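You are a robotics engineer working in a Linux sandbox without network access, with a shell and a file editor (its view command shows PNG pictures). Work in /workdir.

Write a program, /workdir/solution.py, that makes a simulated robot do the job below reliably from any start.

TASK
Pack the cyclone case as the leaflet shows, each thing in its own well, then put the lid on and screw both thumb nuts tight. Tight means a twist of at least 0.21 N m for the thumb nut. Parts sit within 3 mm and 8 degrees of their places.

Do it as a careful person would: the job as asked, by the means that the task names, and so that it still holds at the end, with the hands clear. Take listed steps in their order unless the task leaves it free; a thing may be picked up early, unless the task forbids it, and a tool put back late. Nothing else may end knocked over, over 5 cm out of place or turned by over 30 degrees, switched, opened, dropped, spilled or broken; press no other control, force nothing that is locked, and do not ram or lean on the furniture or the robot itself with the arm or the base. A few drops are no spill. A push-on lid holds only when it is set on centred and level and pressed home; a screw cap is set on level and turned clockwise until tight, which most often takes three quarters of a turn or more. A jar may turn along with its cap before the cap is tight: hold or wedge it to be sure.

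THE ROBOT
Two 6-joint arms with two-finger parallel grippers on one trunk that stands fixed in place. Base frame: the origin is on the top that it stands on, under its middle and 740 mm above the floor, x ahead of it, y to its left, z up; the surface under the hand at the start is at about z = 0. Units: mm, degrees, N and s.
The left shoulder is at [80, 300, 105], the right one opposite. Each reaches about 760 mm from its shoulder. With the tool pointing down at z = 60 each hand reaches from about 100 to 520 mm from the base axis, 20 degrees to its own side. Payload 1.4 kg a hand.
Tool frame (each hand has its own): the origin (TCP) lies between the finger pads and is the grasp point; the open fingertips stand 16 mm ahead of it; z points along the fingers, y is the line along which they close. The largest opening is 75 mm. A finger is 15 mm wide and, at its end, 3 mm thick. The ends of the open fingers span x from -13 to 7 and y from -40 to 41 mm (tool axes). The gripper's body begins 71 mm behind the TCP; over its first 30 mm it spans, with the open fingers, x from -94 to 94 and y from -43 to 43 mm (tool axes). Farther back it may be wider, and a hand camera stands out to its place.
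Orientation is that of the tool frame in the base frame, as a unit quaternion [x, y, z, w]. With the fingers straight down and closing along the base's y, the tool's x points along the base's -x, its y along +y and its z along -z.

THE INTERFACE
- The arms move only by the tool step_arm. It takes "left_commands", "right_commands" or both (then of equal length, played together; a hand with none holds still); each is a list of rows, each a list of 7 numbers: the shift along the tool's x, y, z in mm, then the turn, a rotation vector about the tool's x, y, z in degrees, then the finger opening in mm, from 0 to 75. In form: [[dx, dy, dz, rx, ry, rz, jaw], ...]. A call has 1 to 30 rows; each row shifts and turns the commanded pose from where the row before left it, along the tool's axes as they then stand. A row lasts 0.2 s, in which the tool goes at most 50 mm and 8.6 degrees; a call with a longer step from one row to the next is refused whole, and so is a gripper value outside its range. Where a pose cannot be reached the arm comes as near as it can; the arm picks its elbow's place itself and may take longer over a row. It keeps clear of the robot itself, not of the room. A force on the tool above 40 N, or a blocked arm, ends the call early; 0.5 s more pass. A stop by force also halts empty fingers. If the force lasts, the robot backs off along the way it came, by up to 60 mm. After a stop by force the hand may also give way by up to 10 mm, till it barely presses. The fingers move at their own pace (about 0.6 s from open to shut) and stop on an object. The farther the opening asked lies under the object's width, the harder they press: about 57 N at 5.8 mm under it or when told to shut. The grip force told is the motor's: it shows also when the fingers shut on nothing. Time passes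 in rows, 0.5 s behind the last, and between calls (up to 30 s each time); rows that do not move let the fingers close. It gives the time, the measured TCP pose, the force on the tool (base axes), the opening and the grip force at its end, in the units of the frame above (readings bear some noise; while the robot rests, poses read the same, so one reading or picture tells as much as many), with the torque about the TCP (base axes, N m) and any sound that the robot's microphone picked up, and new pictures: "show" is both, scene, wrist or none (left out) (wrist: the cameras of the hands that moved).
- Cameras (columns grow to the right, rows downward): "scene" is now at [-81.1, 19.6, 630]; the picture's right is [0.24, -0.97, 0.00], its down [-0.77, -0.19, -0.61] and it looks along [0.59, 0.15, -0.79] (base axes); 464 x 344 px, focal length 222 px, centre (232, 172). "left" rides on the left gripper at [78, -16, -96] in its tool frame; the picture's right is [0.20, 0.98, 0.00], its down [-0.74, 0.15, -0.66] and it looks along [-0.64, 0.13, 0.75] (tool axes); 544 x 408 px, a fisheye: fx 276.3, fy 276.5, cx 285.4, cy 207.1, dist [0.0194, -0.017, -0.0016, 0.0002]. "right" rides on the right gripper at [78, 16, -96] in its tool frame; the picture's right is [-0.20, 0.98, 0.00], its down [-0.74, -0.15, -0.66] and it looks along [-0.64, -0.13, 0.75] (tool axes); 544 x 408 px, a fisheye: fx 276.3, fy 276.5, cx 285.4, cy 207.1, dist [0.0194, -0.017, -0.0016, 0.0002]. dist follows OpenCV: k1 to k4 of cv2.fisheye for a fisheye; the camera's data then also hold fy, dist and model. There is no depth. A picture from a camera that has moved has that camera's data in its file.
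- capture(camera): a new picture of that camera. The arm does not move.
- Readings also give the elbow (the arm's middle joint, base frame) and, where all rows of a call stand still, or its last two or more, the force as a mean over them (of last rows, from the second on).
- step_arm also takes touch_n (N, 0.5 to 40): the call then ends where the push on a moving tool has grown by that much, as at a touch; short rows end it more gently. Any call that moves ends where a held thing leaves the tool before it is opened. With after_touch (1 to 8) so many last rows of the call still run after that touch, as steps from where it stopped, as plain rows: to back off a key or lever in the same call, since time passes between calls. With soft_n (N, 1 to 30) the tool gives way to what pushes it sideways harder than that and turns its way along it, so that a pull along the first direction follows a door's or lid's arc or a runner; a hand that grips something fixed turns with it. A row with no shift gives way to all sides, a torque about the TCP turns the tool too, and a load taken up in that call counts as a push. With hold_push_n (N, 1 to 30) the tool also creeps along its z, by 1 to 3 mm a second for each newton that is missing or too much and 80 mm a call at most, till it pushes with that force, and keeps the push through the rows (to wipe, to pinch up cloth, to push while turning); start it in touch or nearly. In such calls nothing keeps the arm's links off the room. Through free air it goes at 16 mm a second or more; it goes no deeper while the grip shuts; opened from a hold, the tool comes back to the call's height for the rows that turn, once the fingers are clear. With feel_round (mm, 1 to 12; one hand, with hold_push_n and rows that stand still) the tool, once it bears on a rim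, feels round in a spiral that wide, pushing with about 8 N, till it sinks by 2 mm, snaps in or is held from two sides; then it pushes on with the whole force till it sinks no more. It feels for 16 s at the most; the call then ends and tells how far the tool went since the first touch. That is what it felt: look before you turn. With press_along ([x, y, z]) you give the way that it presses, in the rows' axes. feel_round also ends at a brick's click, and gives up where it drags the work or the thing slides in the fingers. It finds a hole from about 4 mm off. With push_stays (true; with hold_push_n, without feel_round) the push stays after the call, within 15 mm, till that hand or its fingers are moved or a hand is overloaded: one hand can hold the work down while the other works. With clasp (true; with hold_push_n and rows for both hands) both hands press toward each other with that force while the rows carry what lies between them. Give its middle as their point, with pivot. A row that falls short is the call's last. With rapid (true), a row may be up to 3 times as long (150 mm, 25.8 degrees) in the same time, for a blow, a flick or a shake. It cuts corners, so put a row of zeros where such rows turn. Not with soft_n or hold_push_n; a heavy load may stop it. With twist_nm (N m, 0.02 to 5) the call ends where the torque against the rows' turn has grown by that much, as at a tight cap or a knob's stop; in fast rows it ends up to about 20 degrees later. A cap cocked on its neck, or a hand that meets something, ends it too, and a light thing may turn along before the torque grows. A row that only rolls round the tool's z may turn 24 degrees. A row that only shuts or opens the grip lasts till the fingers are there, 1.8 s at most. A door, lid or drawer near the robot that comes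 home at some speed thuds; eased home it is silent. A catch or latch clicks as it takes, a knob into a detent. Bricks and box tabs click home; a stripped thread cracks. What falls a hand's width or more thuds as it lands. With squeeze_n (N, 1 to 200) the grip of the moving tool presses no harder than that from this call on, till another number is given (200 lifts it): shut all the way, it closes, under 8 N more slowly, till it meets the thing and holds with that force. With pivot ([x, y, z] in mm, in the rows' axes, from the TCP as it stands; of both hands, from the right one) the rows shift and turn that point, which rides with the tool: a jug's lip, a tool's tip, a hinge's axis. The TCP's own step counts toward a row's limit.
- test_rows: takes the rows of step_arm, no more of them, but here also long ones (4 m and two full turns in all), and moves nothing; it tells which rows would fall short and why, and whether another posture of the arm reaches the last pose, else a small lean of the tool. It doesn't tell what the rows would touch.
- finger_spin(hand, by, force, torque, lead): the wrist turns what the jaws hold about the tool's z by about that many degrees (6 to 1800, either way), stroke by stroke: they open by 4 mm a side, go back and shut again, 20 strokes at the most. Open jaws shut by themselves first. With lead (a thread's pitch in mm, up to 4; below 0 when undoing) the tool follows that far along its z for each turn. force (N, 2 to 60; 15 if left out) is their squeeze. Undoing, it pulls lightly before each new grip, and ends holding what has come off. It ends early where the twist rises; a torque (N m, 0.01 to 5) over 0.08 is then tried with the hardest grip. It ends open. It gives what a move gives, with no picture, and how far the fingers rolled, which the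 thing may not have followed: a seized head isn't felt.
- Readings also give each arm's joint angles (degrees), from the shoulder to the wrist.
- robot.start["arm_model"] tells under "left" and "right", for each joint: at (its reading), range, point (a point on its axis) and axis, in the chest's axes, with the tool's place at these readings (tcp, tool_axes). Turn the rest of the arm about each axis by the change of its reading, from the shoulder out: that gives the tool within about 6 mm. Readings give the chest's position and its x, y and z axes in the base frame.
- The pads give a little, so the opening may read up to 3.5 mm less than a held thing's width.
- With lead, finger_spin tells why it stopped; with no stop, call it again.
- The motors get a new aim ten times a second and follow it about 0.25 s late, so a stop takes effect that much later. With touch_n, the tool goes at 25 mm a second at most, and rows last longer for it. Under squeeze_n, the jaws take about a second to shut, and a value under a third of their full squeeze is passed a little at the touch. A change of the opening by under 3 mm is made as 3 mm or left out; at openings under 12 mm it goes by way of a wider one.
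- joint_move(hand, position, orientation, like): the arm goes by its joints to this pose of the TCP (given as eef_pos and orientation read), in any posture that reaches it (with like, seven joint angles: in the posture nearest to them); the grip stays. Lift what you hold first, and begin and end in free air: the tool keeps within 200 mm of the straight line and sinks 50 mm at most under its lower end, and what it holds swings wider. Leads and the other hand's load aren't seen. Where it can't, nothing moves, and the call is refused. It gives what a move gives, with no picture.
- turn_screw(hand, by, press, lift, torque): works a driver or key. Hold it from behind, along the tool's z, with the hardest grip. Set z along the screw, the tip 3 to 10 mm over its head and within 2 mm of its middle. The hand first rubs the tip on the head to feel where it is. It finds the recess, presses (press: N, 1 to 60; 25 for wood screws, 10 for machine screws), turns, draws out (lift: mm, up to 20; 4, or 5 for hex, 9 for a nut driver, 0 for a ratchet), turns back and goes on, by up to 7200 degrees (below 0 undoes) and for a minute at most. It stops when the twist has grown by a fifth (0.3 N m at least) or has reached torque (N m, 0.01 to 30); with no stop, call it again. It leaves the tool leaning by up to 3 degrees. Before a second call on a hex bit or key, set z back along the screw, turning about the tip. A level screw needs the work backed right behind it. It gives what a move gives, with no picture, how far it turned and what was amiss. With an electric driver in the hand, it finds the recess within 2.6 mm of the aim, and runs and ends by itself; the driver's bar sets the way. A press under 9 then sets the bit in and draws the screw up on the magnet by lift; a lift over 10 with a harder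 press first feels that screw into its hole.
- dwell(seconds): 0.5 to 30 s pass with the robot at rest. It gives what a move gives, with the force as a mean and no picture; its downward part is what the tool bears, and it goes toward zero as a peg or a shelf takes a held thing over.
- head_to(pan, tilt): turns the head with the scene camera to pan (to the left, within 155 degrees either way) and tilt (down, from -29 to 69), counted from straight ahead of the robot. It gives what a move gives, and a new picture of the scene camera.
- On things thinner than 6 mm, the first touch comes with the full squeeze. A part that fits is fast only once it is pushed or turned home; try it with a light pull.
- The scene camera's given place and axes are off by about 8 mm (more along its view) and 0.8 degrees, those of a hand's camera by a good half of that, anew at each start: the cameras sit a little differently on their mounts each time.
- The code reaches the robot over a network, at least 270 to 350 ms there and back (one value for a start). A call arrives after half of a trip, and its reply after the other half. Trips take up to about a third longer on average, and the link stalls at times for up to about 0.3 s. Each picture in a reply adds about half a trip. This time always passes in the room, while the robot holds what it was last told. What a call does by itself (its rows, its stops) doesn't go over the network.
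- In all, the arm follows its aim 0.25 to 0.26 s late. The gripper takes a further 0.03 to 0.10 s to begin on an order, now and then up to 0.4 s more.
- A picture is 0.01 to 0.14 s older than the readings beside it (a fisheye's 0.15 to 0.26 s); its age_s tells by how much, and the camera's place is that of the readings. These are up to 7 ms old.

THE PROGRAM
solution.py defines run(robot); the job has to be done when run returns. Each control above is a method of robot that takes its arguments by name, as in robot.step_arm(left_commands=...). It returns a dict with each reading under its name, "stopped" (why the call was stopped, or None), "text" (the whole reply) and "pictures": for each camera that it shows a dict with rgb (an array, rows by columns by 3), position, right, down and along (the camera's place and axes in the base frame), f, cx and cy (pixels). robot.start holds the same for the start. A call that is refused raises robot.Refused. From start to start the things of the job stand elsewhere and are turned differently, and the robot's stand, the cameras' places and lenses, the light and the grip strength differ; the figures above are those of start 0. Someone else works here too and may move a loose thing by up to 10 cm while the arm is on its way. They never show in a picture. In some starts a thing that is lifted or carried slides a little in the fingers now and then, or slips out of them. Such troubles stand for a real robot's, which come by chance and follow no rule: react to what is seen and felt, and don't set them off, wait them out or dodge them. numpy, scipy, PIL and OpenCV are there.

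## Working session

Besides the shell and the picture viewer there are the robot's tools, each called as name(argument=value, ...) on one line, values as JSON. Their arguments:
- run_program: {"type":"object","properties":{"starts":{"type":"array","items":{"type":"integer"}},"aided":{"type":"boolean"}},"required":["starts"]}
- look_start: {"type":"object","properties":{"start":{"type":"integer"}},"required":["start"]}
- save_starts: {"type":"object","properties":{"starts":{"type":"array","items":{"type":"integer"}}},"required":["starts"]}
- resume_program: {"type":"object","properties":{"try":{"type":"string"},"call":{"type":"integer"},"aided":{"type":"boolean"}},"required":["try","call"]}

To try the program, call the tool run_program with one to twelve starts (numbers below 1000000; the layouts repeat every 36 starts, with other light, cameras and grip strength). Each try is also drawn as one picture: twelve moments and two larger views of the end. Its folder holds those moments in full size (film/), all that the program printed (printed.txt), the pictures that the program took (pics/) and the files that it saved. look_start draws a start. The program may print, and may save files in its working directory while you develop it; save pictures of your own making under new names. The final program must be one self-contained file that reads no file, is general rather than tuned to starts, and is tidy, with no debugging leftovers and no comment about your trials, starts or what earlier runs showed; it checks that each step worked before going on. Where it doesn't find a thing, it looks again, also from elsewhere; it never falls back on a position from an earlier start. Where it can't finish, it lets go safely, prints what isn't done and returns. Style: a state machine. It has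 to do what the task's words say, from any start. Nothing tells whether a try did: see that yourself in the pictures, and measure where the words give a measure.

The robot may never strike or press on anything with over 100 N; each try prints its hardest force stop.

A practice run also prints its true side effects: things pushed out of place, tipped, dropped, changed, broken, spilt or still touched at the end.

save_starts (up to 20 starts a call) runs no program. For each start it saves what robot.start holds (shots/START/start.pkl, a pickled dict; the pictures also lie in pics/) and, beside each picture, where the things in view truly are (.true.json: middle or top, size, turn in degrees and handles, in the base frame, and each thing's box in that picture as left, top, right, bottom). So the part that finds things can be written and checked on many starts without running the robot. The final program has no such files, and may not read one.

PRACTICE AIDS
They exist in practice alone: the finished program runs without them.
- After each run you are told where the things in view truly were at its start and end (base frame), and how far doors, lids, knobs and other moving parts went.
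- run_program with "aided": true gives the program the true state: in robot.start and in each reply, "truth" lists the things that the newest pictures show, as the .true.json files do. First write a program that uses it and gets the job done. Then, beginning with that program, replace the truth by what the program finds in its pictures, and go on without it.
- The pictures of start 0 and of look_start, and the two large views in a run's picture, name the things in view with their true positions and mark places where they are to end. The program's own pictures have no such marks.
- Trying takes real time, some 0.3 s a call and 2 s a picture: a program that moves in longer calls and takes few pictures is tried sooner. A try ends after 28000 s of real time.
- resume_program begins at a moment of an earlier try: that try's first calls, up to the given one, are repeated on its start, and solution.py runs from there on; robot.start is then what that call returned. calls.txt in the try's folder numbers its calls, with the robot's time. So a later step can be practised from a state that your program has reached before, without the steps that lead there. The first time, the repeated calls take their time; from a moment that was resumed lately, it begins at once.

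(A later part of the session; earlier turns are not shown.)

```bash
cd /workdir; cat src/e_job.py
```

```text
# ---------------------------------------------------------------- the job

THINGS = [kind for kind in KINDS if kind not in ("case", "leaflet")]
TABLE_SPOTS = np.stack(np.meshgrid(np.arange(-480, 461, 40), np.arange(-220, 221, 40), 25), -1).reshape(-1, 3)
MAX_STATES, MAX_SETBACKS, MAX_ROUNDS, MAX_LOOKS = 500, 7, 3, 60
MAX_TURN = 4500
# Torques as the motors read them, with about 0.1 N m of their own friction.
SNUG, TIGHT, VERY_TIGHT = 0.3, 0.38, 0.48


class Setback(Exception):
    """A move didn't come off."""


class Job:
    """The state machine: each state is a method that returns the next one, or None at the end."""

    def __init__(self, robot):
        self.robot, self.world = robot, World(robot.start)
        self.arms = {hand: Arm(robot, self.world, hand) for hand in HANDS}
        self.arm, self.plan, self.station = self.arms["left"], None, None
        self.packed, self.turned, self.inspected = {}, Counter(), False
        self.setbacks, self.eyes = Counter(), []
        self.unseen, self.round, self.watcher = np.ones(len(TABLE_SPOTS), bool), 0, None
        self.state = self.find_case

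    def run(self):
        for _ in range(MAX_STATES):
            self.step()
            if not self.state:
                return
        self.finish()

    def step(self):
        try:
            self.state = self.state()
        except (Setback, self.robot.Refused) as setback:
            print(f"{self.state.__name__}: {setback}")
            self.setbacks[self.plan and self.plan.body] += 1
            self.state = self.recover

    # ---- what is known

    def held(self):
        return next((b for b in self.world.bodies if b.status == "held"), None)

    def missing(self):
        """The kinds of which too few have been seen twice."""
        return [kind for kind in ["case", *THINGS]
                if sum(b.sightings > 1 for b in self.world.present(kind)) < KINDS[kind].count]

    def seated(self, body, seat):
        """Whether a body sits in a seat."""
        if body.kind != seat.kind or body.status != "loose":
            return False
        pose, period = inv(seat_pose(self.world, seat)) @ body.pose(), KINDS[body.kind].period
        off = apply(pose, body.shape.middle[None])[0] - body.shape.middle
        return (norm(off[:2]) < 4 and -12 < off[2] < 5 and between(pose[:3, 2], Z) < 10
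                and (not period or abs(wrap(heading(pose[:3, 0]), period)) < 10))

    def take_stock(self):
        """Notes what sits in which seat, and forgets surplus things that were hardly seen."""
        world = self.world
        for seat in SEATS:
            body = next((b for b in world.present() if self.seated(b, seat)), None)
            if body and seat not in self.packed and seat.kind != "nut":
                world.pack(body, shift(seat.x, seat.y, seat.z))
                self.packed[seat] = body
        for kind in THINGS:
            ranked = sorted(world.present(kind), key=lambda b: (b.status == "loose", -b.sightings))
            for body in ranked[KINDS[kind].count:] if kind not in self.missing() else ():
                if body.sightings < 3 or body.sightings < ranked[KINDS[kind].count - 1].sightings / 2:
                    body.status = "lost"

    def open_seats(self):
        """The empty seats of the first step that isn't done."""
        return next(filter(None, ([seat for seat in step if seat not in self.packed] for step in STEPS)), [])

    # ---- moves

    def use(self, hand):
        """Parks the other arm."""
        other, self.watcher = self.arms[HANDS[hand == "left"]], None
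        if norm(other.angles() - PARK[other.hand]) > 20:
            self.travel(other, PARK[other.hand])
        self.arm = self.arms[hand]
        return self.arm

    def travel(self, arm, q):
        """Takes an arm through the air to joint angles."""
        path = Room(self.world, arm.hand, parked=False).route(arm.angles(), q, arm.reading("width"))
        if path is None:
            raise Setback("no clear way")
        if not arm.follow(path):
            raise Setback(arm.reply["stopped"] or "out of reach")

    def move(self, *goals, **options):
        """Moves the hand along straight lines through poses; a move that falls short is tried once more."""
        if not self.arm.straight(*goals, **options) and (self.arm.reply["stopped"] or not self.arm.straight(goals[-1], **options)):
            raise Setback(self.arm.reply["stopped"] or "out of reach")

    def plunge(self, *way, **options):
        if not self.arm.plunge(*way, **options):
            raise Setback(self.arm.reply["stopped"])

    def withdraw(self):
        """Lifts the hand from its station to the standoff."""
        start = self.arm.pose()
        self.move(shift(z=self.station.rise) @ start, shift(*self.station.lift) @ start, step=25)

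    def look(self, kinds=()):
        """Takes a picture with the working hand, and looks in it for what is missing."""
        missing = self.missing()
        lost = [b.kind for b in self.world.bodies if b.status == "lost" and b in self.setbacks]
        view = self.arm.look(list(dict.fromkeys([*kinds, *missing])), [k for k in missing if k in lost or self.round > 1])
        self.mark_seen(view)
        if self.watcher:
            self.watcher.look()
        return view

    def mark_seen(self, view):
        spots = apply(self.world.case.pose(), TABLE_SPOTS)
        eye, local = place(view.camera), apply(inv(view.camera), spots)
        pixels, depth = view.lens.pixels(local), front(self.world.render(self.arm.hand)[2])[0]
        self.unseen &= ~(view.lens.inside(pixels, 45) & (norm(local) < np.minimum(370, depth[view.lens.index(pixels)[1]] + 25))
                         & (between(eye - spots, Z) < 55))

    def go_look(self, target, hands=HANDS, distances=(260, 330, 400), shun=()):
        """Brings a hand's camera over a point; tells whether one could get there."""
        for hand in sorted(hands, key=lambda h: norm(BASE[h] - target) - 80 * (h == self.arm.hand)):
            room = Room(self.world, hand)
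            for distance in distances:
                for q in viewpoints(room, target, distance, self.arms[hand].angles(), shun)[:40:13]:
                    arm = self.use(hand)
                    path = Room(self.world, hand, parked=False).route(arm.angles(), q, 75)
                    if path is not None:
                        arm.jaw = 75
                        if not arm.follow(path):
                            raise Setback(arm.reply["stopped"] or "out of reach")
                        return True
        return False

    # ---- states: finding things

    def find_case(self):
        world, pictures = self.world, self.robot.start["pictures"]
        for hand in HANDS:
            world.observe(hand, pictures[hand])
        picture = pictures["scene"]
        for pan, tilt in ((0, 55), (25, 50), (-25, 50), (10, 40), (55, 45), (-55, 45), (10, 60)):
            view = world.observe("scene", picture, ["case"])
            if world.present("case"):
                world.find_leaflet("scene", view)
                return self.calibrate
            picture = self.robot.head_to(pan=pan, tilt=tilt)["pictures"]["scene"]
        return None

    def calibrate(self):
        """Each hand's camera looks at the case, which tells the errors of its arm."""
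        for hand, side in zip(HANDS, (-1, 1)):
            eyes = []
            for x, y, distance in ((0, 0, 330), (70 * side, -70, 260)):
                if self.go_look(apply(self.world.case.pose(), np.array([[x, y, 20.0]]))[0], [hand], distance + np.arange(0, 200, 50), eyes):
                    view = self.look() if eyes else self.arm.look()
                    eyes.append(place(view.camera))
        return self.survey

    def survey(self):
        """Looks at doubtful things and unseen parts of the table till nothing is missing."""
        world = self.world
        self.take_stock()
        missing = self.missing()
        if not missing:
            world.floor, self.eyes, self.round = 0.0, [], 0
            return self.choose
        if self.round >= MAX_ROUNDS or len(self.eyes) >= MAX_LOOKS:
            return self.finish
        spots = apply(world.case.pose(), TABLE_SPOTS)
        doubtful = [b for b in world.present(*missing) if b.sightings < 2]
        if doubtful:
            target = min((b.middle() for b in doubtful), key=lambda p: norm(p - place(self.arm.pose())))
        elif self.unseen.any():
            hints = [b.middle() for b in world.bodies if b.status == "lost" and b.kind in missing and b.sightings > 1]
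            near = np.min([norm(spots - hint) for hint in hints], 0) / 60 if hints else norm(spots - place(self.arm.pose())) / 500
            crowd = (norm(spots[:, None] - spots[self.unseen]) < 130).sum(1)
            target = spots[np.argmax(self.unseen * crowd * np.exp(-near))]
        else:
            self.unseen[:], self.round = True, self.round + 1
            return self.survey
        self.unseen &= norm(spots - target) > 50
        if self.go_look(target, shun=[eye for eye in self.eyes if norm((eye - target)[:2]) < 250]):
            self.eyes.append(place(self.look().camera))
        for body in doubtful:
            if body.sightings < 2 and norm(body.middle() - target) < 30:
                body.status = "lost"
        return self.survey

    def choose(self):
        """Plans the next move of the leaflet's first step that isn't done."""
        self.take_stock()
        if self.missing():
            self.unseen[:] = True
            return self.survey
        seats = self.open_seats()
        if not self.inspected and (not seats or seats[0] not in WELLS):
            return self.inspect
        if not seats:
            return self.finish
        bodies = [b for b in self.world.present(*(seat.kind for seat in seats))
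                  if b.status == "loose" and self.setbacks[b] < MAX_SETBACKS]
        started = [(b, seat) for b in bodies for seat in seats if self.seated(b, seat)]
        self.plan = plan_screwing(self.world, *started[0]) if started else plan_step(self.world, bodies, seats, self.setbacks)
        if self.plan:
            return self.approach
        for body in bodies:
            self.setbacks[body] += 2
            if self.go_look(body.middle(), shun=[place(self.world.camera[self.arm.hand].pose())]):
                self.look(THINGS)
        return self.choose if bodies else self.finish

    def inspect(self):
        """Looks into the case from two sides, and takes back what doesn't show in its well."""
        world, evidence = self.world, np.zeros((len(self.packed), 2))
        for x in pm(60):
            if self.go_look(apply(world.case.pose(), np.array([[x, 0, 50.0]]))[0]):
                view = self.look()
                depth = front(world.render(self.arm.hand)[2])[0]
                empty = depth, np.full(len(depth), PAINT["foam"])
                evidence += [view.match(body.shape, body.pose(), empty, 3) for body in self.packed.values()]
        gone = [seat for seat, (gain, area) in zip(self.packed, evidence) if gain < -0.3 * area - 100 and world.present("case")]
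        for seat in gone:
            world.unpack(self.packed.pop(seat))
        self.inspected = not gone
        return self.choose

    # ---- states: picking

    def sight(self, planned, closely):
        """Looks at the thing to pick; gives the tool's pose for its grip, or None if things lie otherwise than planned."""
        body, station = self.plan.body, self.station
        self.look()
        pose = body.pose() @ inv(planned) @ station.pose
        moved, tool, others = untwist(inv(station.pose) @ pose), pose @ station.hold, Room(self.world, station.hand, [body])
        if (body.status != "loose" or self.missing() or norm(moved[3:]) > 8 or norm(moved[:3]) > 8
                or min(others.fingers(tool, station.opening), others.rest(inverse(station.hand, tool)[None])[0]) < 0.3):
            return None
        if (not body.fit.fair if body.fit and body.fit.marks > 20 else closely) and self.setbacks[body] < 2:
            raise Setback(f"the {body.kind} doesn't show clearly")
        return tool

    def approach(self):
        """Goes to the standoff over a thing, and then lower, as long as the pictures show it where it was."""
        body, station = self.plan.body, self.plan.pick
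        self.station, planned, arm = station, body.pose(), self.use(station.hand)
        standoff, above = shift(*station.lift) @ station.pose @ station.hold, shift(z=min(station.rise, 30))
        arm.jaw = station.opening
        self.travel(arm, leaning(self.world, arm.hand, standoff)[0])
        tool = self.sight(planned, False)
        if tool is None:
            return self.choose
        self.move(above @ tool)
        tool = self.sight(planned, True)
        if tool is None:
            self.move(standoff)
            return self.choose
        self.plunge(above @ tool, tool, 1.5)
        for tolerance in (3.5, 3, 3, 4):
            if norm(arm.miss(tool)[3:]) > tolerance:
                self.move(tool, step=2)
        if norm(arm.miss(tool)[3:]) > 5:
            raise Setback(f"the hand didn't get to the {body.kind}")
        pose = tool @ inv(station.hold)
        if norm(untwist(inv(pose) @ body.pose())[:3]) > 10 and not body.round:
            body.lay(pose, ASKEW / 2)
        return self.screw if self.plan.stroke else self.grip

    def shut(self, squeeze=None):
        """Shuts the fingers on the thing, and checks by their opening that they have it."""
        arm, kind = self.arm, self.plan.body.kind
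        arm.set_jaw(0, squeeze_n=squeeze or KINDS[kind].squeeze)
        self.gripped = arm.reading("width")
        if abs(self.gripped + 1.5 - self.station.width) > 5:
            arm.set_jaw(self.station.opening)
            raise Setback(f"the fingers shut to {self.gripped} mm on the {kind}")

    def grip(self):
        arm, body = self.arm, self.plan.body
        self.shut()
        self.world.grasp(arm.hand, body)
        arm.weigh(4.0 if body.kind == "lid" else 1.5)
        return self.lift

    def check_grip(self):
        if self.arm.reading("width") < self.gripped - 5:
            raise Setback(f"the {self.plan.body.kind} has slipped out")

    def lift(self):
        self.withdraw()
        self.check_grip()
        self.look()
        return self.carry

    # ---- states: putting

    def carry(self):
        """Takes the held thing to the standoff over its seat or, where its grip doesn't suit that, over the table."""
        arm, plan, world = self.arm, self.plan, self.world
        body, hold = plan.body, inv(plan.body.pose()) @ arm.pose()
        holds = Holds(hold[None], np.array([self.gripped + 1.5]), np.zeros(1))
        goals = [(plan.seat, seat_pose(world, plan.seat))] if plan.seat and world.present("case") else []
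        goals += [(None, plan.goal)] * (plan.goal is not None)
        spare = [pose for spot in free_spots(world, body) for pose in table_poses(body, spot, True)]
        goals += [(None, pose) for pose in sorted(spare, key=lambda pose: pose[2, 2] < 0.9)]
        for seat, goal in goals:
            self.station = stations(world, arm.hand, body, goal, holds, seat)[0]
            if self.station:
                self.setbacks[body] += bool(plan.seat and not seat)
                self.plan = plan._replace(seat=seat, goal=None if seat else goal)
                self.spin = inv(goal) @ self.station.pose
                self.travel(arm, leaning(world, arm.hand, shift(*self.station.lift) @ self.station.pose @ hold)[0])
                self.check_grip()
                self.look()
                if (norm(untwist(inv(hold) @ inv(body.pose()) @ arm.pose())[:3]) > 6
                        or seat and not (world.present("case") and norm(place(seat_pose(world, seat) - goal)) < 12)):
                    return self.carry
                return self.set_down if not seat else self.watch if seat.kind == "lid" else self.fit
        raise Setback(f"no place for the {body.kind}")

    def watch(self):
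        """The lid hides the case from its own hand's camera, so the other hand comes to look from the side."""
        other, middle = self.arms[HANDS[self.arm.hand == "left"]], place(self.world.case.pose())
        target = middle + 90 * unit((BASE[other.hand] - middle) * (1, 1, 0))
        room = Room(self.world, other.hand, parked=False)
        for distance in (280, 340, 400):
            for q in viewpoints(room, target, distance, other.angles(), slant=60)[:40:13]:
                if room.route(other.angles(), q, 75) is not None:
                    other.jaw = 75
                    self.travel(other, q)
                    self.watcher = other
                    self.look()
                    return self.fit
        return self.fit

    def deepest(self):
        """The height of the held thing's foot to which it is taken, so that the fingers stay out of the wells."""
        return max(self.plan.seat.z + 1, FOAM + 3 - apply(self.station.hold, FINGER_TIPS)[:, 2].min())

    def aim(self, height):
        """The pose of the held thing over its goal, with its foot at a height."""
        seat = self.plan.seat
        return (seat_pose(self.world, seat._replace(z=height)) if seat else shift(z=height) @ self.plan.goal) @ self.spin

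    def load(self):
        """The options that make a move steer the held thing."""
        return {"tip": inv(self.arm.pose()) @ self.plan.body.pose(), "spin": 0.1 if self.plan.body.round else 1.0}

    def lower(self, height, **options):
        self.move(self.aim(height), **self.load(), **options)
        self.check_grip()

    def stir(self, height):
        """Rubs the held thing round its seat, turning it a little to and fro."""
        goal = self.aim(height)
        ring = [goal @ shift(2.5 * np.cos(a), 2.5 * np.sin(a)) @ turn(2, 1.2 * np.sin(1.5 * a)) for a in np.arange(12) * np.pi / 3]
        self.move(*ring, goal, step=2.5, free=False, **self.load())
        self.check_grip()

    def foot(self):
        """Where the held thing's foot is, from the middle of its seat on the table's level."""
        return place(inv(seat_pose(self.world, self.plan.seat._replace(z=0))) @ self.plan.body.pose())

    def fit(self):
        """Lines the thing up over its seat and lowers it; while it doesn't sink in, the aim goes round in a spiral."""
        body, seat = self.plan.body, self.plan.seat
        low = seat.mouth - 12 if seat.kind == "nut" else max(seat.mouth - 12, self.deepest())
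        for attempt in range(9):
            self.lower(seat.mouth + 9)
            self.look()
            spread = np.sqrt(max(attempt - 1, 0))
            aside = turn(2, 137.5 * attempt) @ shift(0.55 * spread) @ turn(2, 0.25 * spread * (-1) ** attempt - 137.5 * attempt)
            self.plunge(self.aim(seat.mouth + 5) @ aside, self.aim(low) @ aside, 0.6, **self.load())
            self.check_grip()
            if self.foot()[2] < seat.mouth - 4:
                return self.release if seat.kind == "nut" else self.sink
            if self.foot()[2] > seat.mouth - 2.5:
                self.world.touch(body, self.world.case, seat.mouth)
        raise Setback(f"the {body.kind} doesn't go into its seat")

    def sink(self):
        """Takes the thing down in its seat; the lid has to get past the foam's edge."""
        lid, low = self.plan.seat.kind == "lid", self.deepest()
        self.lower(low - 3 * lid, free=False, step=10)
        for depth in (1, 5, 9, None):
            if lid:
                self.look()
            if self.foot()[2] < low + (1.2 if lid else 4 if depth else 9):
                return self.release
            if depth:
                self.stir(low - depth)
        raise Setback(f"the {self.plan.body.kind} doesn't go down")

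    def set_down(self):
        self.lower(12)
        self.lower(-2.5, free=False, step=4)
        return self.release

    def release(self):
        """Lets go, lifts the hand and looks at how the thing has come to rest."""
        arm, body, seat = self.arm, self.plan.body, self.plan.seat
        arm.set_jaw(self.station.opening)
        if seat:
            pose = seat_pose(self.world, seat) @ self.spin
            body.lay(pose, ASKEW)
            body.put(self.world.case, pose @ shift(z=12), pose, SEATED)
        else:
            body.lay(shift(*(body.middle() - apply(self.station.pose, body.shape.middle[None])[0])[:2]) @ self.station.pose)
        self.world.state.blur(self.world.case.slot, NUDGE)
        arm.weigh(0)
        self.withdraw()
        self.look()
        if seat and not self.seated(body, seat):
            raise Setback(f"the {body.kind} doesn't sit in its seat")
        return self.choose

    # ---- states: screwing

    def wound(self):
        """The clockwise angle of the hand about the stud, from its station."""
        middle = np.mean(self.plan.stroke)
        pose = inv(self.station.pose) @ self.arm.pose() @ inv(self.station.hold)
        return middle + wrap(-heading(pose[:3, 0]) - middle)

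    def arc(self, angle, depth=0.0):
        """Poses that turn the hand about the stud to an angle, some mm below its station."""
        start, station = self.wound(), self.station
        offset = (place(seat_pose(self.world, self.plan.seat)) - place(station.pose)) * (1, 1, 0) - depth * Z
        return shift(*offset) @ station.pose @ turn(2, -np.linspace(start, angle, 2 + int(abs(angle - start) / 12))[1:]) @ station.hold

    def screw(self):
        """Turns the nut on by one stroke, till it is snug."""
        arm, body, (first, last) = self.arm, self.plan.body, self.plan.stroke
        self.turned[body] += last - first
        if self.turned[body] > MAX_TURN:
            self.turned[body] = MAX_TURN / 2
            raise Setback("the nut doesn't get tight")
        self.move(*self.arc(first))
        self.shut()
        arm.straight(*self.arc(last, 3), free=False, twist_nm=SNUG)
        stopped, torque = arm.reply["stopped"], arm.reading("moment")[2]
        arm.set_jaw(self.station.opening)
        if stopped and "torque grew" not in stopped:
            raise Setback(stopped)
        return self.tighten if stopped or torque > 0.8 * SNUG else self.screw

    def tighten(self):
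        """Turns on in small steps with the hardest grip, till the resting hand reads more than the twist asked."""
        arm, body, seat, world = self.arm, self.plan.body, self.plan.seat, self.world
        self.move(*self.arc(self.plan.stroke[0]))
        self.shut(200)
        torques = []
        while len(torques) < 15 and min(torques[-2:], default=0) < VERY_TIGHT:
            stud = inv(arm.pose()) @ seat_pose(world, seat)
            arm.rows(np.vstack([untwist(stud @ turn(2, -1.5) @ inv(stud)), STILL, STILL]))
            torques.append(arm.reading("moment")[2])
        arm.set_jaw(self.station.opening)
        if np.mean(torques[-3:]) < TIGHT:
            return self.screw
        self.move(*self.arc(0))
        home = shift(seat.x, seat.y, TRAY + LID)
        body.put(world.case, world.case.pose() @ home, world.case.pose() @ home, SEATED)
        self.withdraw()
        self.look()
        if not self.seated(body, seat._replace(z=TRAY + LID - 1)):
            raise Setback("the nut isn't down on the lid")
        world.pack(body, home)
        self.packed[seat] = body
        return self.choose

    # ---- states: troubles and the end

    def recover(self):
        """After a setback: lifts the hand, and puts down what it holds or looks for what it has lost."""
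        arm, body = self.arm, self.held()
        if sum(self.setbacks.values()) > 5 * MAX_SETBACKS or body and self.setbacks[body] > MAX_SETBACKS + 2:
            return self.finish
        arm.rows(STILL)
        if body and arm.reading("width") < self.gripped - 5:
            body.lay(body.pose())
            body.status, body = "lost", None
            arm.weigh(0)
        low = body.shape.lowest(body.pose()) if body else place(arm.pose())[2] - 25
        if low < 85:
            arm.straight(shift(z=95 - low) @ arm.pose())
        if not body:
            arm.set_jaw(75)
            self.look()
            return self.choose
        self.look()
        if self.setbacks[body] > 1:
            self.plan = self.plan._replace(seat=None, goal=None)
        return self.carry

    def finish(self):
        """Lets go of anything held on what lies under it, takes the hands clear, and tells what isn't done."""
        arm, body = self.arm, self.held()
        if body:
            start, low = arm.pose(), body.shape.lowest(body.pose())
            arm.straight(shift(z=-low) @ start, free=False, touch_n=6)
            arm.set_jaw(min(self.gripped + 14, 75))
            body.lay(body.pose(), ASKEW)
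            arm.straight(start)
        for arm in self.arms.values():
            try:
                self.travel(arm, PARK[arm.hand])
            except Setback as setback:
                print(f"The {arm.hand} arm stays where it is: {setback}")
        undone = [seat.kind for seat in SEATS if seat not in self.packed]
        print("Not done: " + ", ".join(undone) if undone else "The case is packed and closed.")


def run(robot):
    Job(robot).run()
```

```bash
cd /workdir; cat src/d_plan.py
```

```text
# ---------------------------------------------------------------- planning

# A station is a way for a hand to be at a thing: the thing's pose, the tool's pose in the thing's frame, the thing's
# width there, the opening of the fingers, how far the hand can rise straight, and the shift to its standoff.
Station = namedtuple("Station", "cost hand pose hold width opening rise lift")
# A plan is a pick and where it leads: to a seat or, without one, to a pose on the table.
# For a nut on its stud it has a stroke instead: the clockwise angles from the pick between which the hand turns.
Plan = namedtuple("Plan", "cost body pick seat goal stroke", defaults=[None])
Holds = namedtuple("Holds", "pose width pitch")
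# Flat things that lie awkwardly far away are gripped askew, and the shutting fingers turn or tip them by these angles.
MISFITS = [(0, 0), *((skew, 0) for skew in (-15, 15, -30, 30, -42, 42)), *((0, tip) for tip in (-20, 20, -32, 32)),
           *((skew, tip) for skew in pm(25) for tip in pm(25))]


def holds_of(kind, fallen=False):
    """The ways to hold a kind, with more of them for one that has fallen over; a positive pitch lowers the camera."""
    shape, period = SHAPES[kind], KINDS[kind].period
    size, middle = shape.high - shape.low, shift(*shape.middle)
    grips = [(shift(x, 0, z) @ turn(2, flip), width, (*range(-70, 0, 10), *range(0, 55, 5), 54, 57, 60, 62, 64, 66, 69))
             for x, z, width in KINDS[kind].holds for flip in range(0, period or 1, 180)]
    if fallen:
        grips += [(middle @ shift(z=z), size[1], [*range(-135, -74, 15), *range(75, 136, 15)])
                  for z in ((-17, 0) if size[2] > 50 else (2,))]
    if fallen and period:
        end = turn(1, 90) @ turn(2, 90) if size[0] > size[2] else turn(2, 90)
        grips += [(middle @ end @ turn(0, side) @ shift(z=size.max() / 2 - 14) @ turn(2, flip), np.median(size), range(-120, 121, 15))
                  for side in (0, 180) for flip in (0, 180)]
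    elif fallen:
        grips += [(middle @ turn(0, side), size[2], [0]) for side in pm(90)]
    return Holds(*map(np.array, zip(*[(grip @ turn(1, 180 - pitch) @ shift(z=-PAD), width, pitch)
                                      for grip, width, pitches in grips for pitch in pitches])))


def seat_pose(world, seat):
    return world.case.pose() @ shift(seat.x, seat.y, seat.z)


def reachable(world, hand, tools):
    """Joint angles for tool poses, and how far their readings stay from the limits."""
    q = inverse(hand, tools)
    return q, slack(q - world.state.x[world.joints[hand].slot])


def leaning(world, hand, tools):
    """The same, but the tool leans outward where the wrist can't bend far enough."""
    limit = HIGH[3] - 3 + world.state.x[world.joints[hand].slot][3]
    for _ in range(4):
        q = np.nan_to_num(inverse(hand, tools))
        lean = turn(2, q[..., 0]) @ turn(1, -0.7 * np.clip(q[..., 3] - limit, 0, 15)) @ turn(2, -q[..., 0])
        tools = about(place(tools), lean) @ tools
    return reachable(world, hand, tools)


def stations(world, hand, body, pose, holds, seat=None, picking=False, without=()):
    """For each hold on a body at a pose: the best station of a hand, or None."""
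    spins = np.arange(0, 360, KINDS[body.kind].period or 10)
    lying = picking and pose[2, 2] < 0.9
    misfits = np.array(MISFITS[:1 if body.round or lying or not picking else 7 if body.kind == "lid" else None])
    misfit, spin, hold = (a.ravel() for a in np.meshgrid(np.arange(len(misfits)), spins, np.arange(len(holds.pose))))
    poses, pads, (skew, tip) = pose @ turn(2, spin), place(holds.pose[hold] @ shift(z=PAD)), misfits[misfit].T
    level = abs((poses @ holds.pose[hold])[:, 2, 1]) < 0.15
    halfway, poses = (poses @ about(pads, turn(2, share * skew) @ turn(0, share * tip)) for share in (0.5, 1))
    tools = shift(z=2.0 * lying) @ poses @ holds.pose[hold]
    q, spare = reachable(world, hand, tools)
    i = np.flatnonzero((spare > 1.5) & level & (tools[:, 2, 2] < -0.3))

    needed = seat.mouth - seat.z + 10 if seat else 12
    up = max(95 - body.shape.lowest(pose), needed + 60 * (body.kind == "lid" and seat is not None), needed + 20)
    back = unit((BASE[hand] - place(pose)) * (1, 1, 0))
    rises = np.array([r for r in (70, 45, 30) if up > r > needed] + [needed])
    lifts = np.array([back * b + Z * (up - less) for b, less in ((0, 0), (20, 0), (40, 10), (70, 20))[:2 if seat else 4]])
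    risen = reachable(world, hand, shift(z=rises)[:, None] @ tools[i])[1] > 1
    stood = leaning(world, hand, shift(*lifts.T)[:, None] @ tools[i])[1] > 1
    good = stood.any(0) & risen[-1]
    i, rise, lift = i[good], rises[risen.argmax(0)][good], lifts[stood.argmax(0)][good]
    best = [None] * len(holds.pose)
    if not len(i):
        return best
    tools, q, hold, halfway, poses, skew = tools[i], q[i], hold[i], halfway[i], poses[i], np.hypot(skew, 1.2 * tip)[i]

    bare = Room(world, hand, (body, *without))
    room = Room(world, hand, (body, *without), [(body.shape, pose)] * picking)
    openings = np.minimum(holds.width[hold] + skew * 0.8 + np.array([8, 14, 22] if picking else [8])[:, None], 75)
    early = 0 if picking else np.clip(FOAM + 6 - apply(tools, FINGER_TIPS)[..., 2].min(1), 4, 8 if seat else 4)
    fingers = np.array([room.fingers(shift(z=early) @ tools, opening) for opening in openings])
    opening = openings[fingers.argmax(0), np.arange(len(i))]
    clear = np.minimum(fingers.max(0), room.rest(q))
    k = np.flatnonzero((clear > 0) & ((skew > 0) | (not picking and not seat)))
    for swept in (halfway, poses) if len(k) else ():
        clear[k] = np.minimum(clear[k], bare.gaps(apply(swept[k], CLOUDS[body.kind]), bare.parts + bare.foot))
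    k = np.flatnonzero((clear > 0) & (norm(lift[:, :2]) > 0) & (rise < 70) & (not seat))
    for share in (0.4, 1.0) if len(k) else ():
        way = shift(*(lift[k] * share + Z * rise[k, None] * (1 - share)).T)
        clear[k] = np.min([clear[k], room.fingers(way @ tools[k], opening[k]),
                           np.nan_to_num(room.rest(leaning(world, hand, way @ tools[k])[0]), nan=-1),
                           bare.around(apply(way @ poses[k], CLOUDS[body.kind]))], 0)

    pitch, lean = holds.pitch[hold], between(tools[:, :3, 2], -Z)
    cost = 30 / (np.clip(clear, 0, 12) + 0.5) + np.maximum(0, 8 - spare[i]) / 2 + np.maximum(0, 45 - rise) / 15
    cost += np.maximum(0, -35 - q[:, 2]) / 5 + skew / 4 + lean / 15 + abs(pads[i, 0]) / 12
    if seat:
        cost += np.maximum(0, pitch - 30) / 3 + np.maximum(0, -pitch) / 6
    for k in np.argsort(-cost):
        if clear[k] > 1:
            best[hold[k]] = Station(cost[k], hand, poses[k], inv(poses[k]) @ tools[k], holds.width[hold[k]], opening[k], rise[k], lift[k])
    return best


def either_hand(world, *args, **options):
    """The stations of both hands, and their costs."""
    found = [s for hand in HANDS for s in stations(world, hand, *args, **options)]
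    return found, np.array([s.cost if s else np.inf for s in found])


def free_spots(world, body, shun=(), count=7):
    """Roomy places on the table, between the arms' feet and the big things, which are known to stand on it."""
    known = np.vstack([apply(b.pose(), b.shape.box)[:, :2] for b in world.present("case", "lid", "leaflet") if b.status != "held"]
                      + [BASE[hand][:2] for hand in HANDS])
    spots = np.stack(np.meshgrid(np.arange(80, 600, 20), np.arange(-500, 561, 20), 10), -1).reshape(-1, 3)
    planes = ConvexHull(known).equations
    spots = spots[((spots[:, :2] @ planes[:, :2].T + planes[:, 2]).max(1) < 0) & (apply(inv(world.case.pose()), spots)[:, 1] < 130)]
    room = Room(world, "left", [body])
    gap = np.min([shape.distance(apply(inv(pose), spots)) for shape, pose in room.parts + room.foot], 0) - body.shape.high[1]
    reach = np.array([norm((spots - BASE[hand])[:, :2]) for hand in HANDS])
    merit = np.minimum(gap, 75) - np.maximum(0, reach.max(0) - 440) / 5 - np.maximum(0, 200 - reach.min(0)) / 2
    merit[np.any([gap < 14, *(norm(spots - point) < 150 for point in shun)], 0)] = -np.inf
    chosen = []
    while len(chosen) < count and np.isfinite(merit.max()):
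        chosen.append(spots[merit.argmax()] * (1, 1, 0))
        merit[norm(spots - spots[merit.argmax()]) < 70] = -np.inf
    return chosen


def table_poses(body, spot, fallen):
    """The poses in which a body may be put on a spot of the table."""
    upright, *others = rests(body.kind)
    return [shift(*spot) @ turn(2, yaw) @ rest for rest in [upright] + others * fallen
            for yaw in range(0, KINDS[body.kind].period or 1 if rest is upright else 360, 30)]


def plan_relay(world, body, holds, picks, first, last, shun=()):
    """The first move of the cheapest way to a seat by way of the table; first and last are the holds' costs at its ends."""
    useful = np.flatnonzero(np.isfinite(np.minimum(first, last)).reshape(2, -1).any(0) | body.fallen)
    both, holds = np.r_[useful, useful + len(holds.pose)], Holds(*(column[useful] for column in holds))
    best, poses, costs = Plan(np.inf, body, None, None, None), [], []
    for spot in free_spots(world, body, shun):
        poses += table_poses(body, spot, body.fallen)
        costs += [either_hand(world, body, pose, holds)[1] for pose in poses[len(costs):]]
        middle, onward, upright = np.array(costs), last[both], np.array(poses)[:, 2, 2] > 0.9
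        for _ in range(3):
            rest = np.minimum(np.min(middle + onward, 1), np.where(upright, 80, np.inf))[:, None] + np.where(upright, 6, 20)[:, None]
            onward = np.minimum(onward, np.min(middle + rest, 0))
        total = first[both] + middle + rest
        n, k = np.unravel_index(total.argmin(), total.shape)
        best = Plan(total[n, k], body, picks[both[k]], None, poses[n])
        if best.cost < first.min() + min(last.min(), 80) + (150 if body.fallen else 22):
            break
    return best


def plan_step(world, bodies, seats, doubt):
    """The next move toward filling one of the seats, or None; doubt makes the choice of a grip vary."""
    plans, relays = [Plan(np.inf, None, None, None, None)], []
    for body in bodies:
        holds = holds_of(body.kind, body.fallen)
        picks, first = either_hand(world, body, body.pose(), holds, picking=True)
        first += RANDOM.uniform(0, 5 * doubt[body], len(first)) + 5 * doubt[body]
        for seat in seats if np.isfinite(first.min()) else ():
            if seat.kind == body.kind:
                last = either_hand(world, body, seat_pose(world, seat), holds, seat)[1]
                k = np.argmin(first + last)
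                plans.append(Plan(first[k] + last[k], body, picks[k], seat, None))
                relays.append((first.min() + last.min() + 14, body, holds, picks, first, last))
    if relays:
        bound, *relay = min(relays, key=lambda r: r[0])
        if bound < min(plan.cost for plan in plans):
            plans.append(plan_relay(world, *relay))
    best = min(plans, key=lambda plan: plan.cost)
    return best if np.isfinite(best.cost) else plan_clearing(world, bodies, seats)


def plan_screwing(world, body, seat):
    """The hand and hold that give a nut on its stud the longest stroke, or None."""
    holds, angles, plans = holds_of("nut"), np.arange(-230, 231, 10), []
    holds = Holds(*(column[abs(holds.pitch) <= 30] for column in holds))
    for pick in filter(None, either_hand(world, body, seat_pose(world, seat) @ shift(z=-4), holds, picking=True)[0]):
        tools, room = pick.pose @ turn(2, -angles) @ pick.hold, Room(world, pick.hand, [body])
        q, spare = reachable(world, pick.hand, tools)
        free = (spare > 3) & (np.minimum(room.rest(np.nan_to_num(q)), room.fingers(tools, pick.opening)) > 3)
        first = angles[~free & (angles < 0)].max(initial=angles[0]) + 10
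        last = min(angles[~free & (angles > 0)].min(initial=angles[-1]) - 10, first + 190)
        if last - first >= 40:
            plans.append(Plan(pick.cost + 3000 / (last - first), body, pick, seat, None, (first, last)))
    return min(plans, key=lambda plan: plan.cost, default=None)


def plan_clearing(world, bodies, seats):
    """A move that takes away a thing which keeps the hands from a body or a seat, or None."""
    loose = [b for b in world.present() if b.status == "loose" and b.kind not in ("case", "leaflet", "lid")]
    jobs = [(body, body.pose(), {"picking": True}) for body in bodies]
    jobs += [(body, seat_pose(world, seat), {"seat": seat}) for seat in seats for body in bodies if body.kind == seat.kind]
    for body, pose, options in jobs:
        def possible(without):
            return np.isfinite(either_hand(world, body, pose, holds_of(body.kind, body.fallen), without=without, **options)[1].min())

        near = sorted((b for b in loose if b is not body), key=lambda b: norm(b.middle() - place(pose)))[:5]
        if possible([]) or not possible(near):
            continue
        for other in sorted(near, key=lambda b: not possible([b])):
            holds = holds_of(other.kind, other.fallen)
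            picks, first = either_hand(world, other, other.pose(), holds, picking=True)
            plan = np.isfinite(first.min()) and plan_relay(world, other, holds, picks, first, np.ones(len(first)), [place(pose)])
            if plan and np.isfinite(plan.cost):
                return plan
    return None
```

```bash
cd /workdir; sed -n '/DROP tin/,$p' runs/029_start15/log.txt | cut -c1-200 | head -120; cat runs/029_start15/printed.txt | tail
```

```text
[333 747] DROP tin
[336 752] SETBACK lift Setback('dropped on purpose')
[336 752] lift > recover  cpu 0
[339 756]    look tin loose fit 1.1 118/132 err [0.3 1.0 -0.0] tilt 90/90 +tin[309 -69 12] -bandage
[339 756] recover > choose  cpu 1
[339 756] choose > survey  cpu 0
[343 770]    look 
[343 770] survey > survey  cpu 0
[345 774]    look 
[345 774] survey > survey  cpu 0
[347 777]    look 
[347 777] survey > survey  cpu 0
[350 787]    look 
[350 787] survey > survey  cpu 0
[353 795]    look 
[353 795] survey > survey  cpu 0
[355 799]    look 
[355 799] survey > survey  cpu 0
[358 808]    look 
[358 808] survey > survey  cpu 1
[360 812]    look 
[360 812] survey > survey  cpu 0
[362 816]    look 
[362 816] survey > survey  cpu 0
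[366 831]    look 
[366 831] survey > survey  cpu 0
[370 844]    look 
[370 844] survey > survey  cpu 0
[372 851]    look 
[372 851] survey > survey  cpu 0
[374 857]    look 
[374 857] survey > survey  cpu 0
[376 863]    look 
[376 863] survey > survey  cpu 0
[378 869]    look 
[378 869] survey > survey  cpu 0
[380 877]    look 
[380 877] survey > survey  cpu 0
[383 888]    look 
[383 888] survey > survey  cpu 0
[386 898]    look 
[386 898] survey > survey  cpu 0
[388 905]    look 
[388 905] survey > survey  cpu 0
[390 909]    look 
[390 909] survey > survey  cpu 0
[392 912]    look 
[392 912] survey > survey  cpu 0
[394 918]    look 
[394 918] survey > survey  cpu 0
[396 926]    look 
[396 926] survey > survey  cpu 0
[398 929]    look 
[398 929] survey > survey  cpu 0
[400 936]    look 
[400 936] survey > survey  cpu 0
[402 944]    look 
[402 944] survey > survey  cpu 0
[404 947]    look 
[404 947] survey > survey  cpu 0
[406 953]    look 
[406 953] survey > survey  cpu 0
[408 960]    look 
[408 960] survey > survey  cpu 0
[410 966]    look 
[410 966] survey > survey  cpu 0
[412 972]    look 
[412 972] survey > survey  cpu 0
[414 976]    look 
[414 976] survey > survey  cpu 0
[416 982]    look 
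[416 982] survey > survey  cpu 0
[418 988]    look 
[418 988] survey > survey  cpu 0
[420 994]    look 
[420 994] survey > survey  cpu 0
[423 1005]    look 
[423 1005] survey > survey  cpu 0
[425 1010]    look 
[425 1010] survey > survey  cpu 0
[428 1020]    look 
[428 1020] survey > survey  cpu 0
[428 1020] survey > survey  cpu 0
[431 1030]    look 
[431 1030] survey > survey  cpu 1
[434 1044]    look  -lid
[434 1044] survey > survey  cpu 1
[437 1056]    look  +lid[572 506 42]
[437 1056] survey > survey  cpu 1
[439 1064]    look 
[439 1064] survey > survey  cpu 1
[442 1075]    look 
[442 1075] survey > survey  cpu 1
[444 1081]    look 
[444 1081] survey > survey  cpu 1
[447 1092]    look 
[447 1092] survey > survey  cpu 1
[449 1096]    look 
[449 1096] survey > survey  cpu 1
[451 1100]    look 
[451 1100] survey > survey  cpu 1
[453 1104]    look  -lid
[453 1104] survey > survey  cpu 1
[456 1116]    look  +lid[573 506 42]
[456 1116] survey > survey  cpu 1
[458 1121]    look 
[458 1121] survey > survey  cpu 1
[460 1128]    look 
[460 1128] survey > survey  cpu 0
[462 1134]    look 
[462 1134] survey > survey  cpu 0
[465 1143]    look 
[465 1143] survey > survey  cpu 1
[467 1148]    look 
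[467 1148] survey > survey  cpu 0
[469 1153]    look 
[469 1153] survey > survey  cpu 1
[472 1164]    look 
[472 1164] survey > survey  cpu 1
[475 1174]    look 
Not done: tin, tin, candle, candle, candle, bandage, matchbox, lid, nut, nut
packed 8 tight dict_values([]) setbacks 3 calls 484
```

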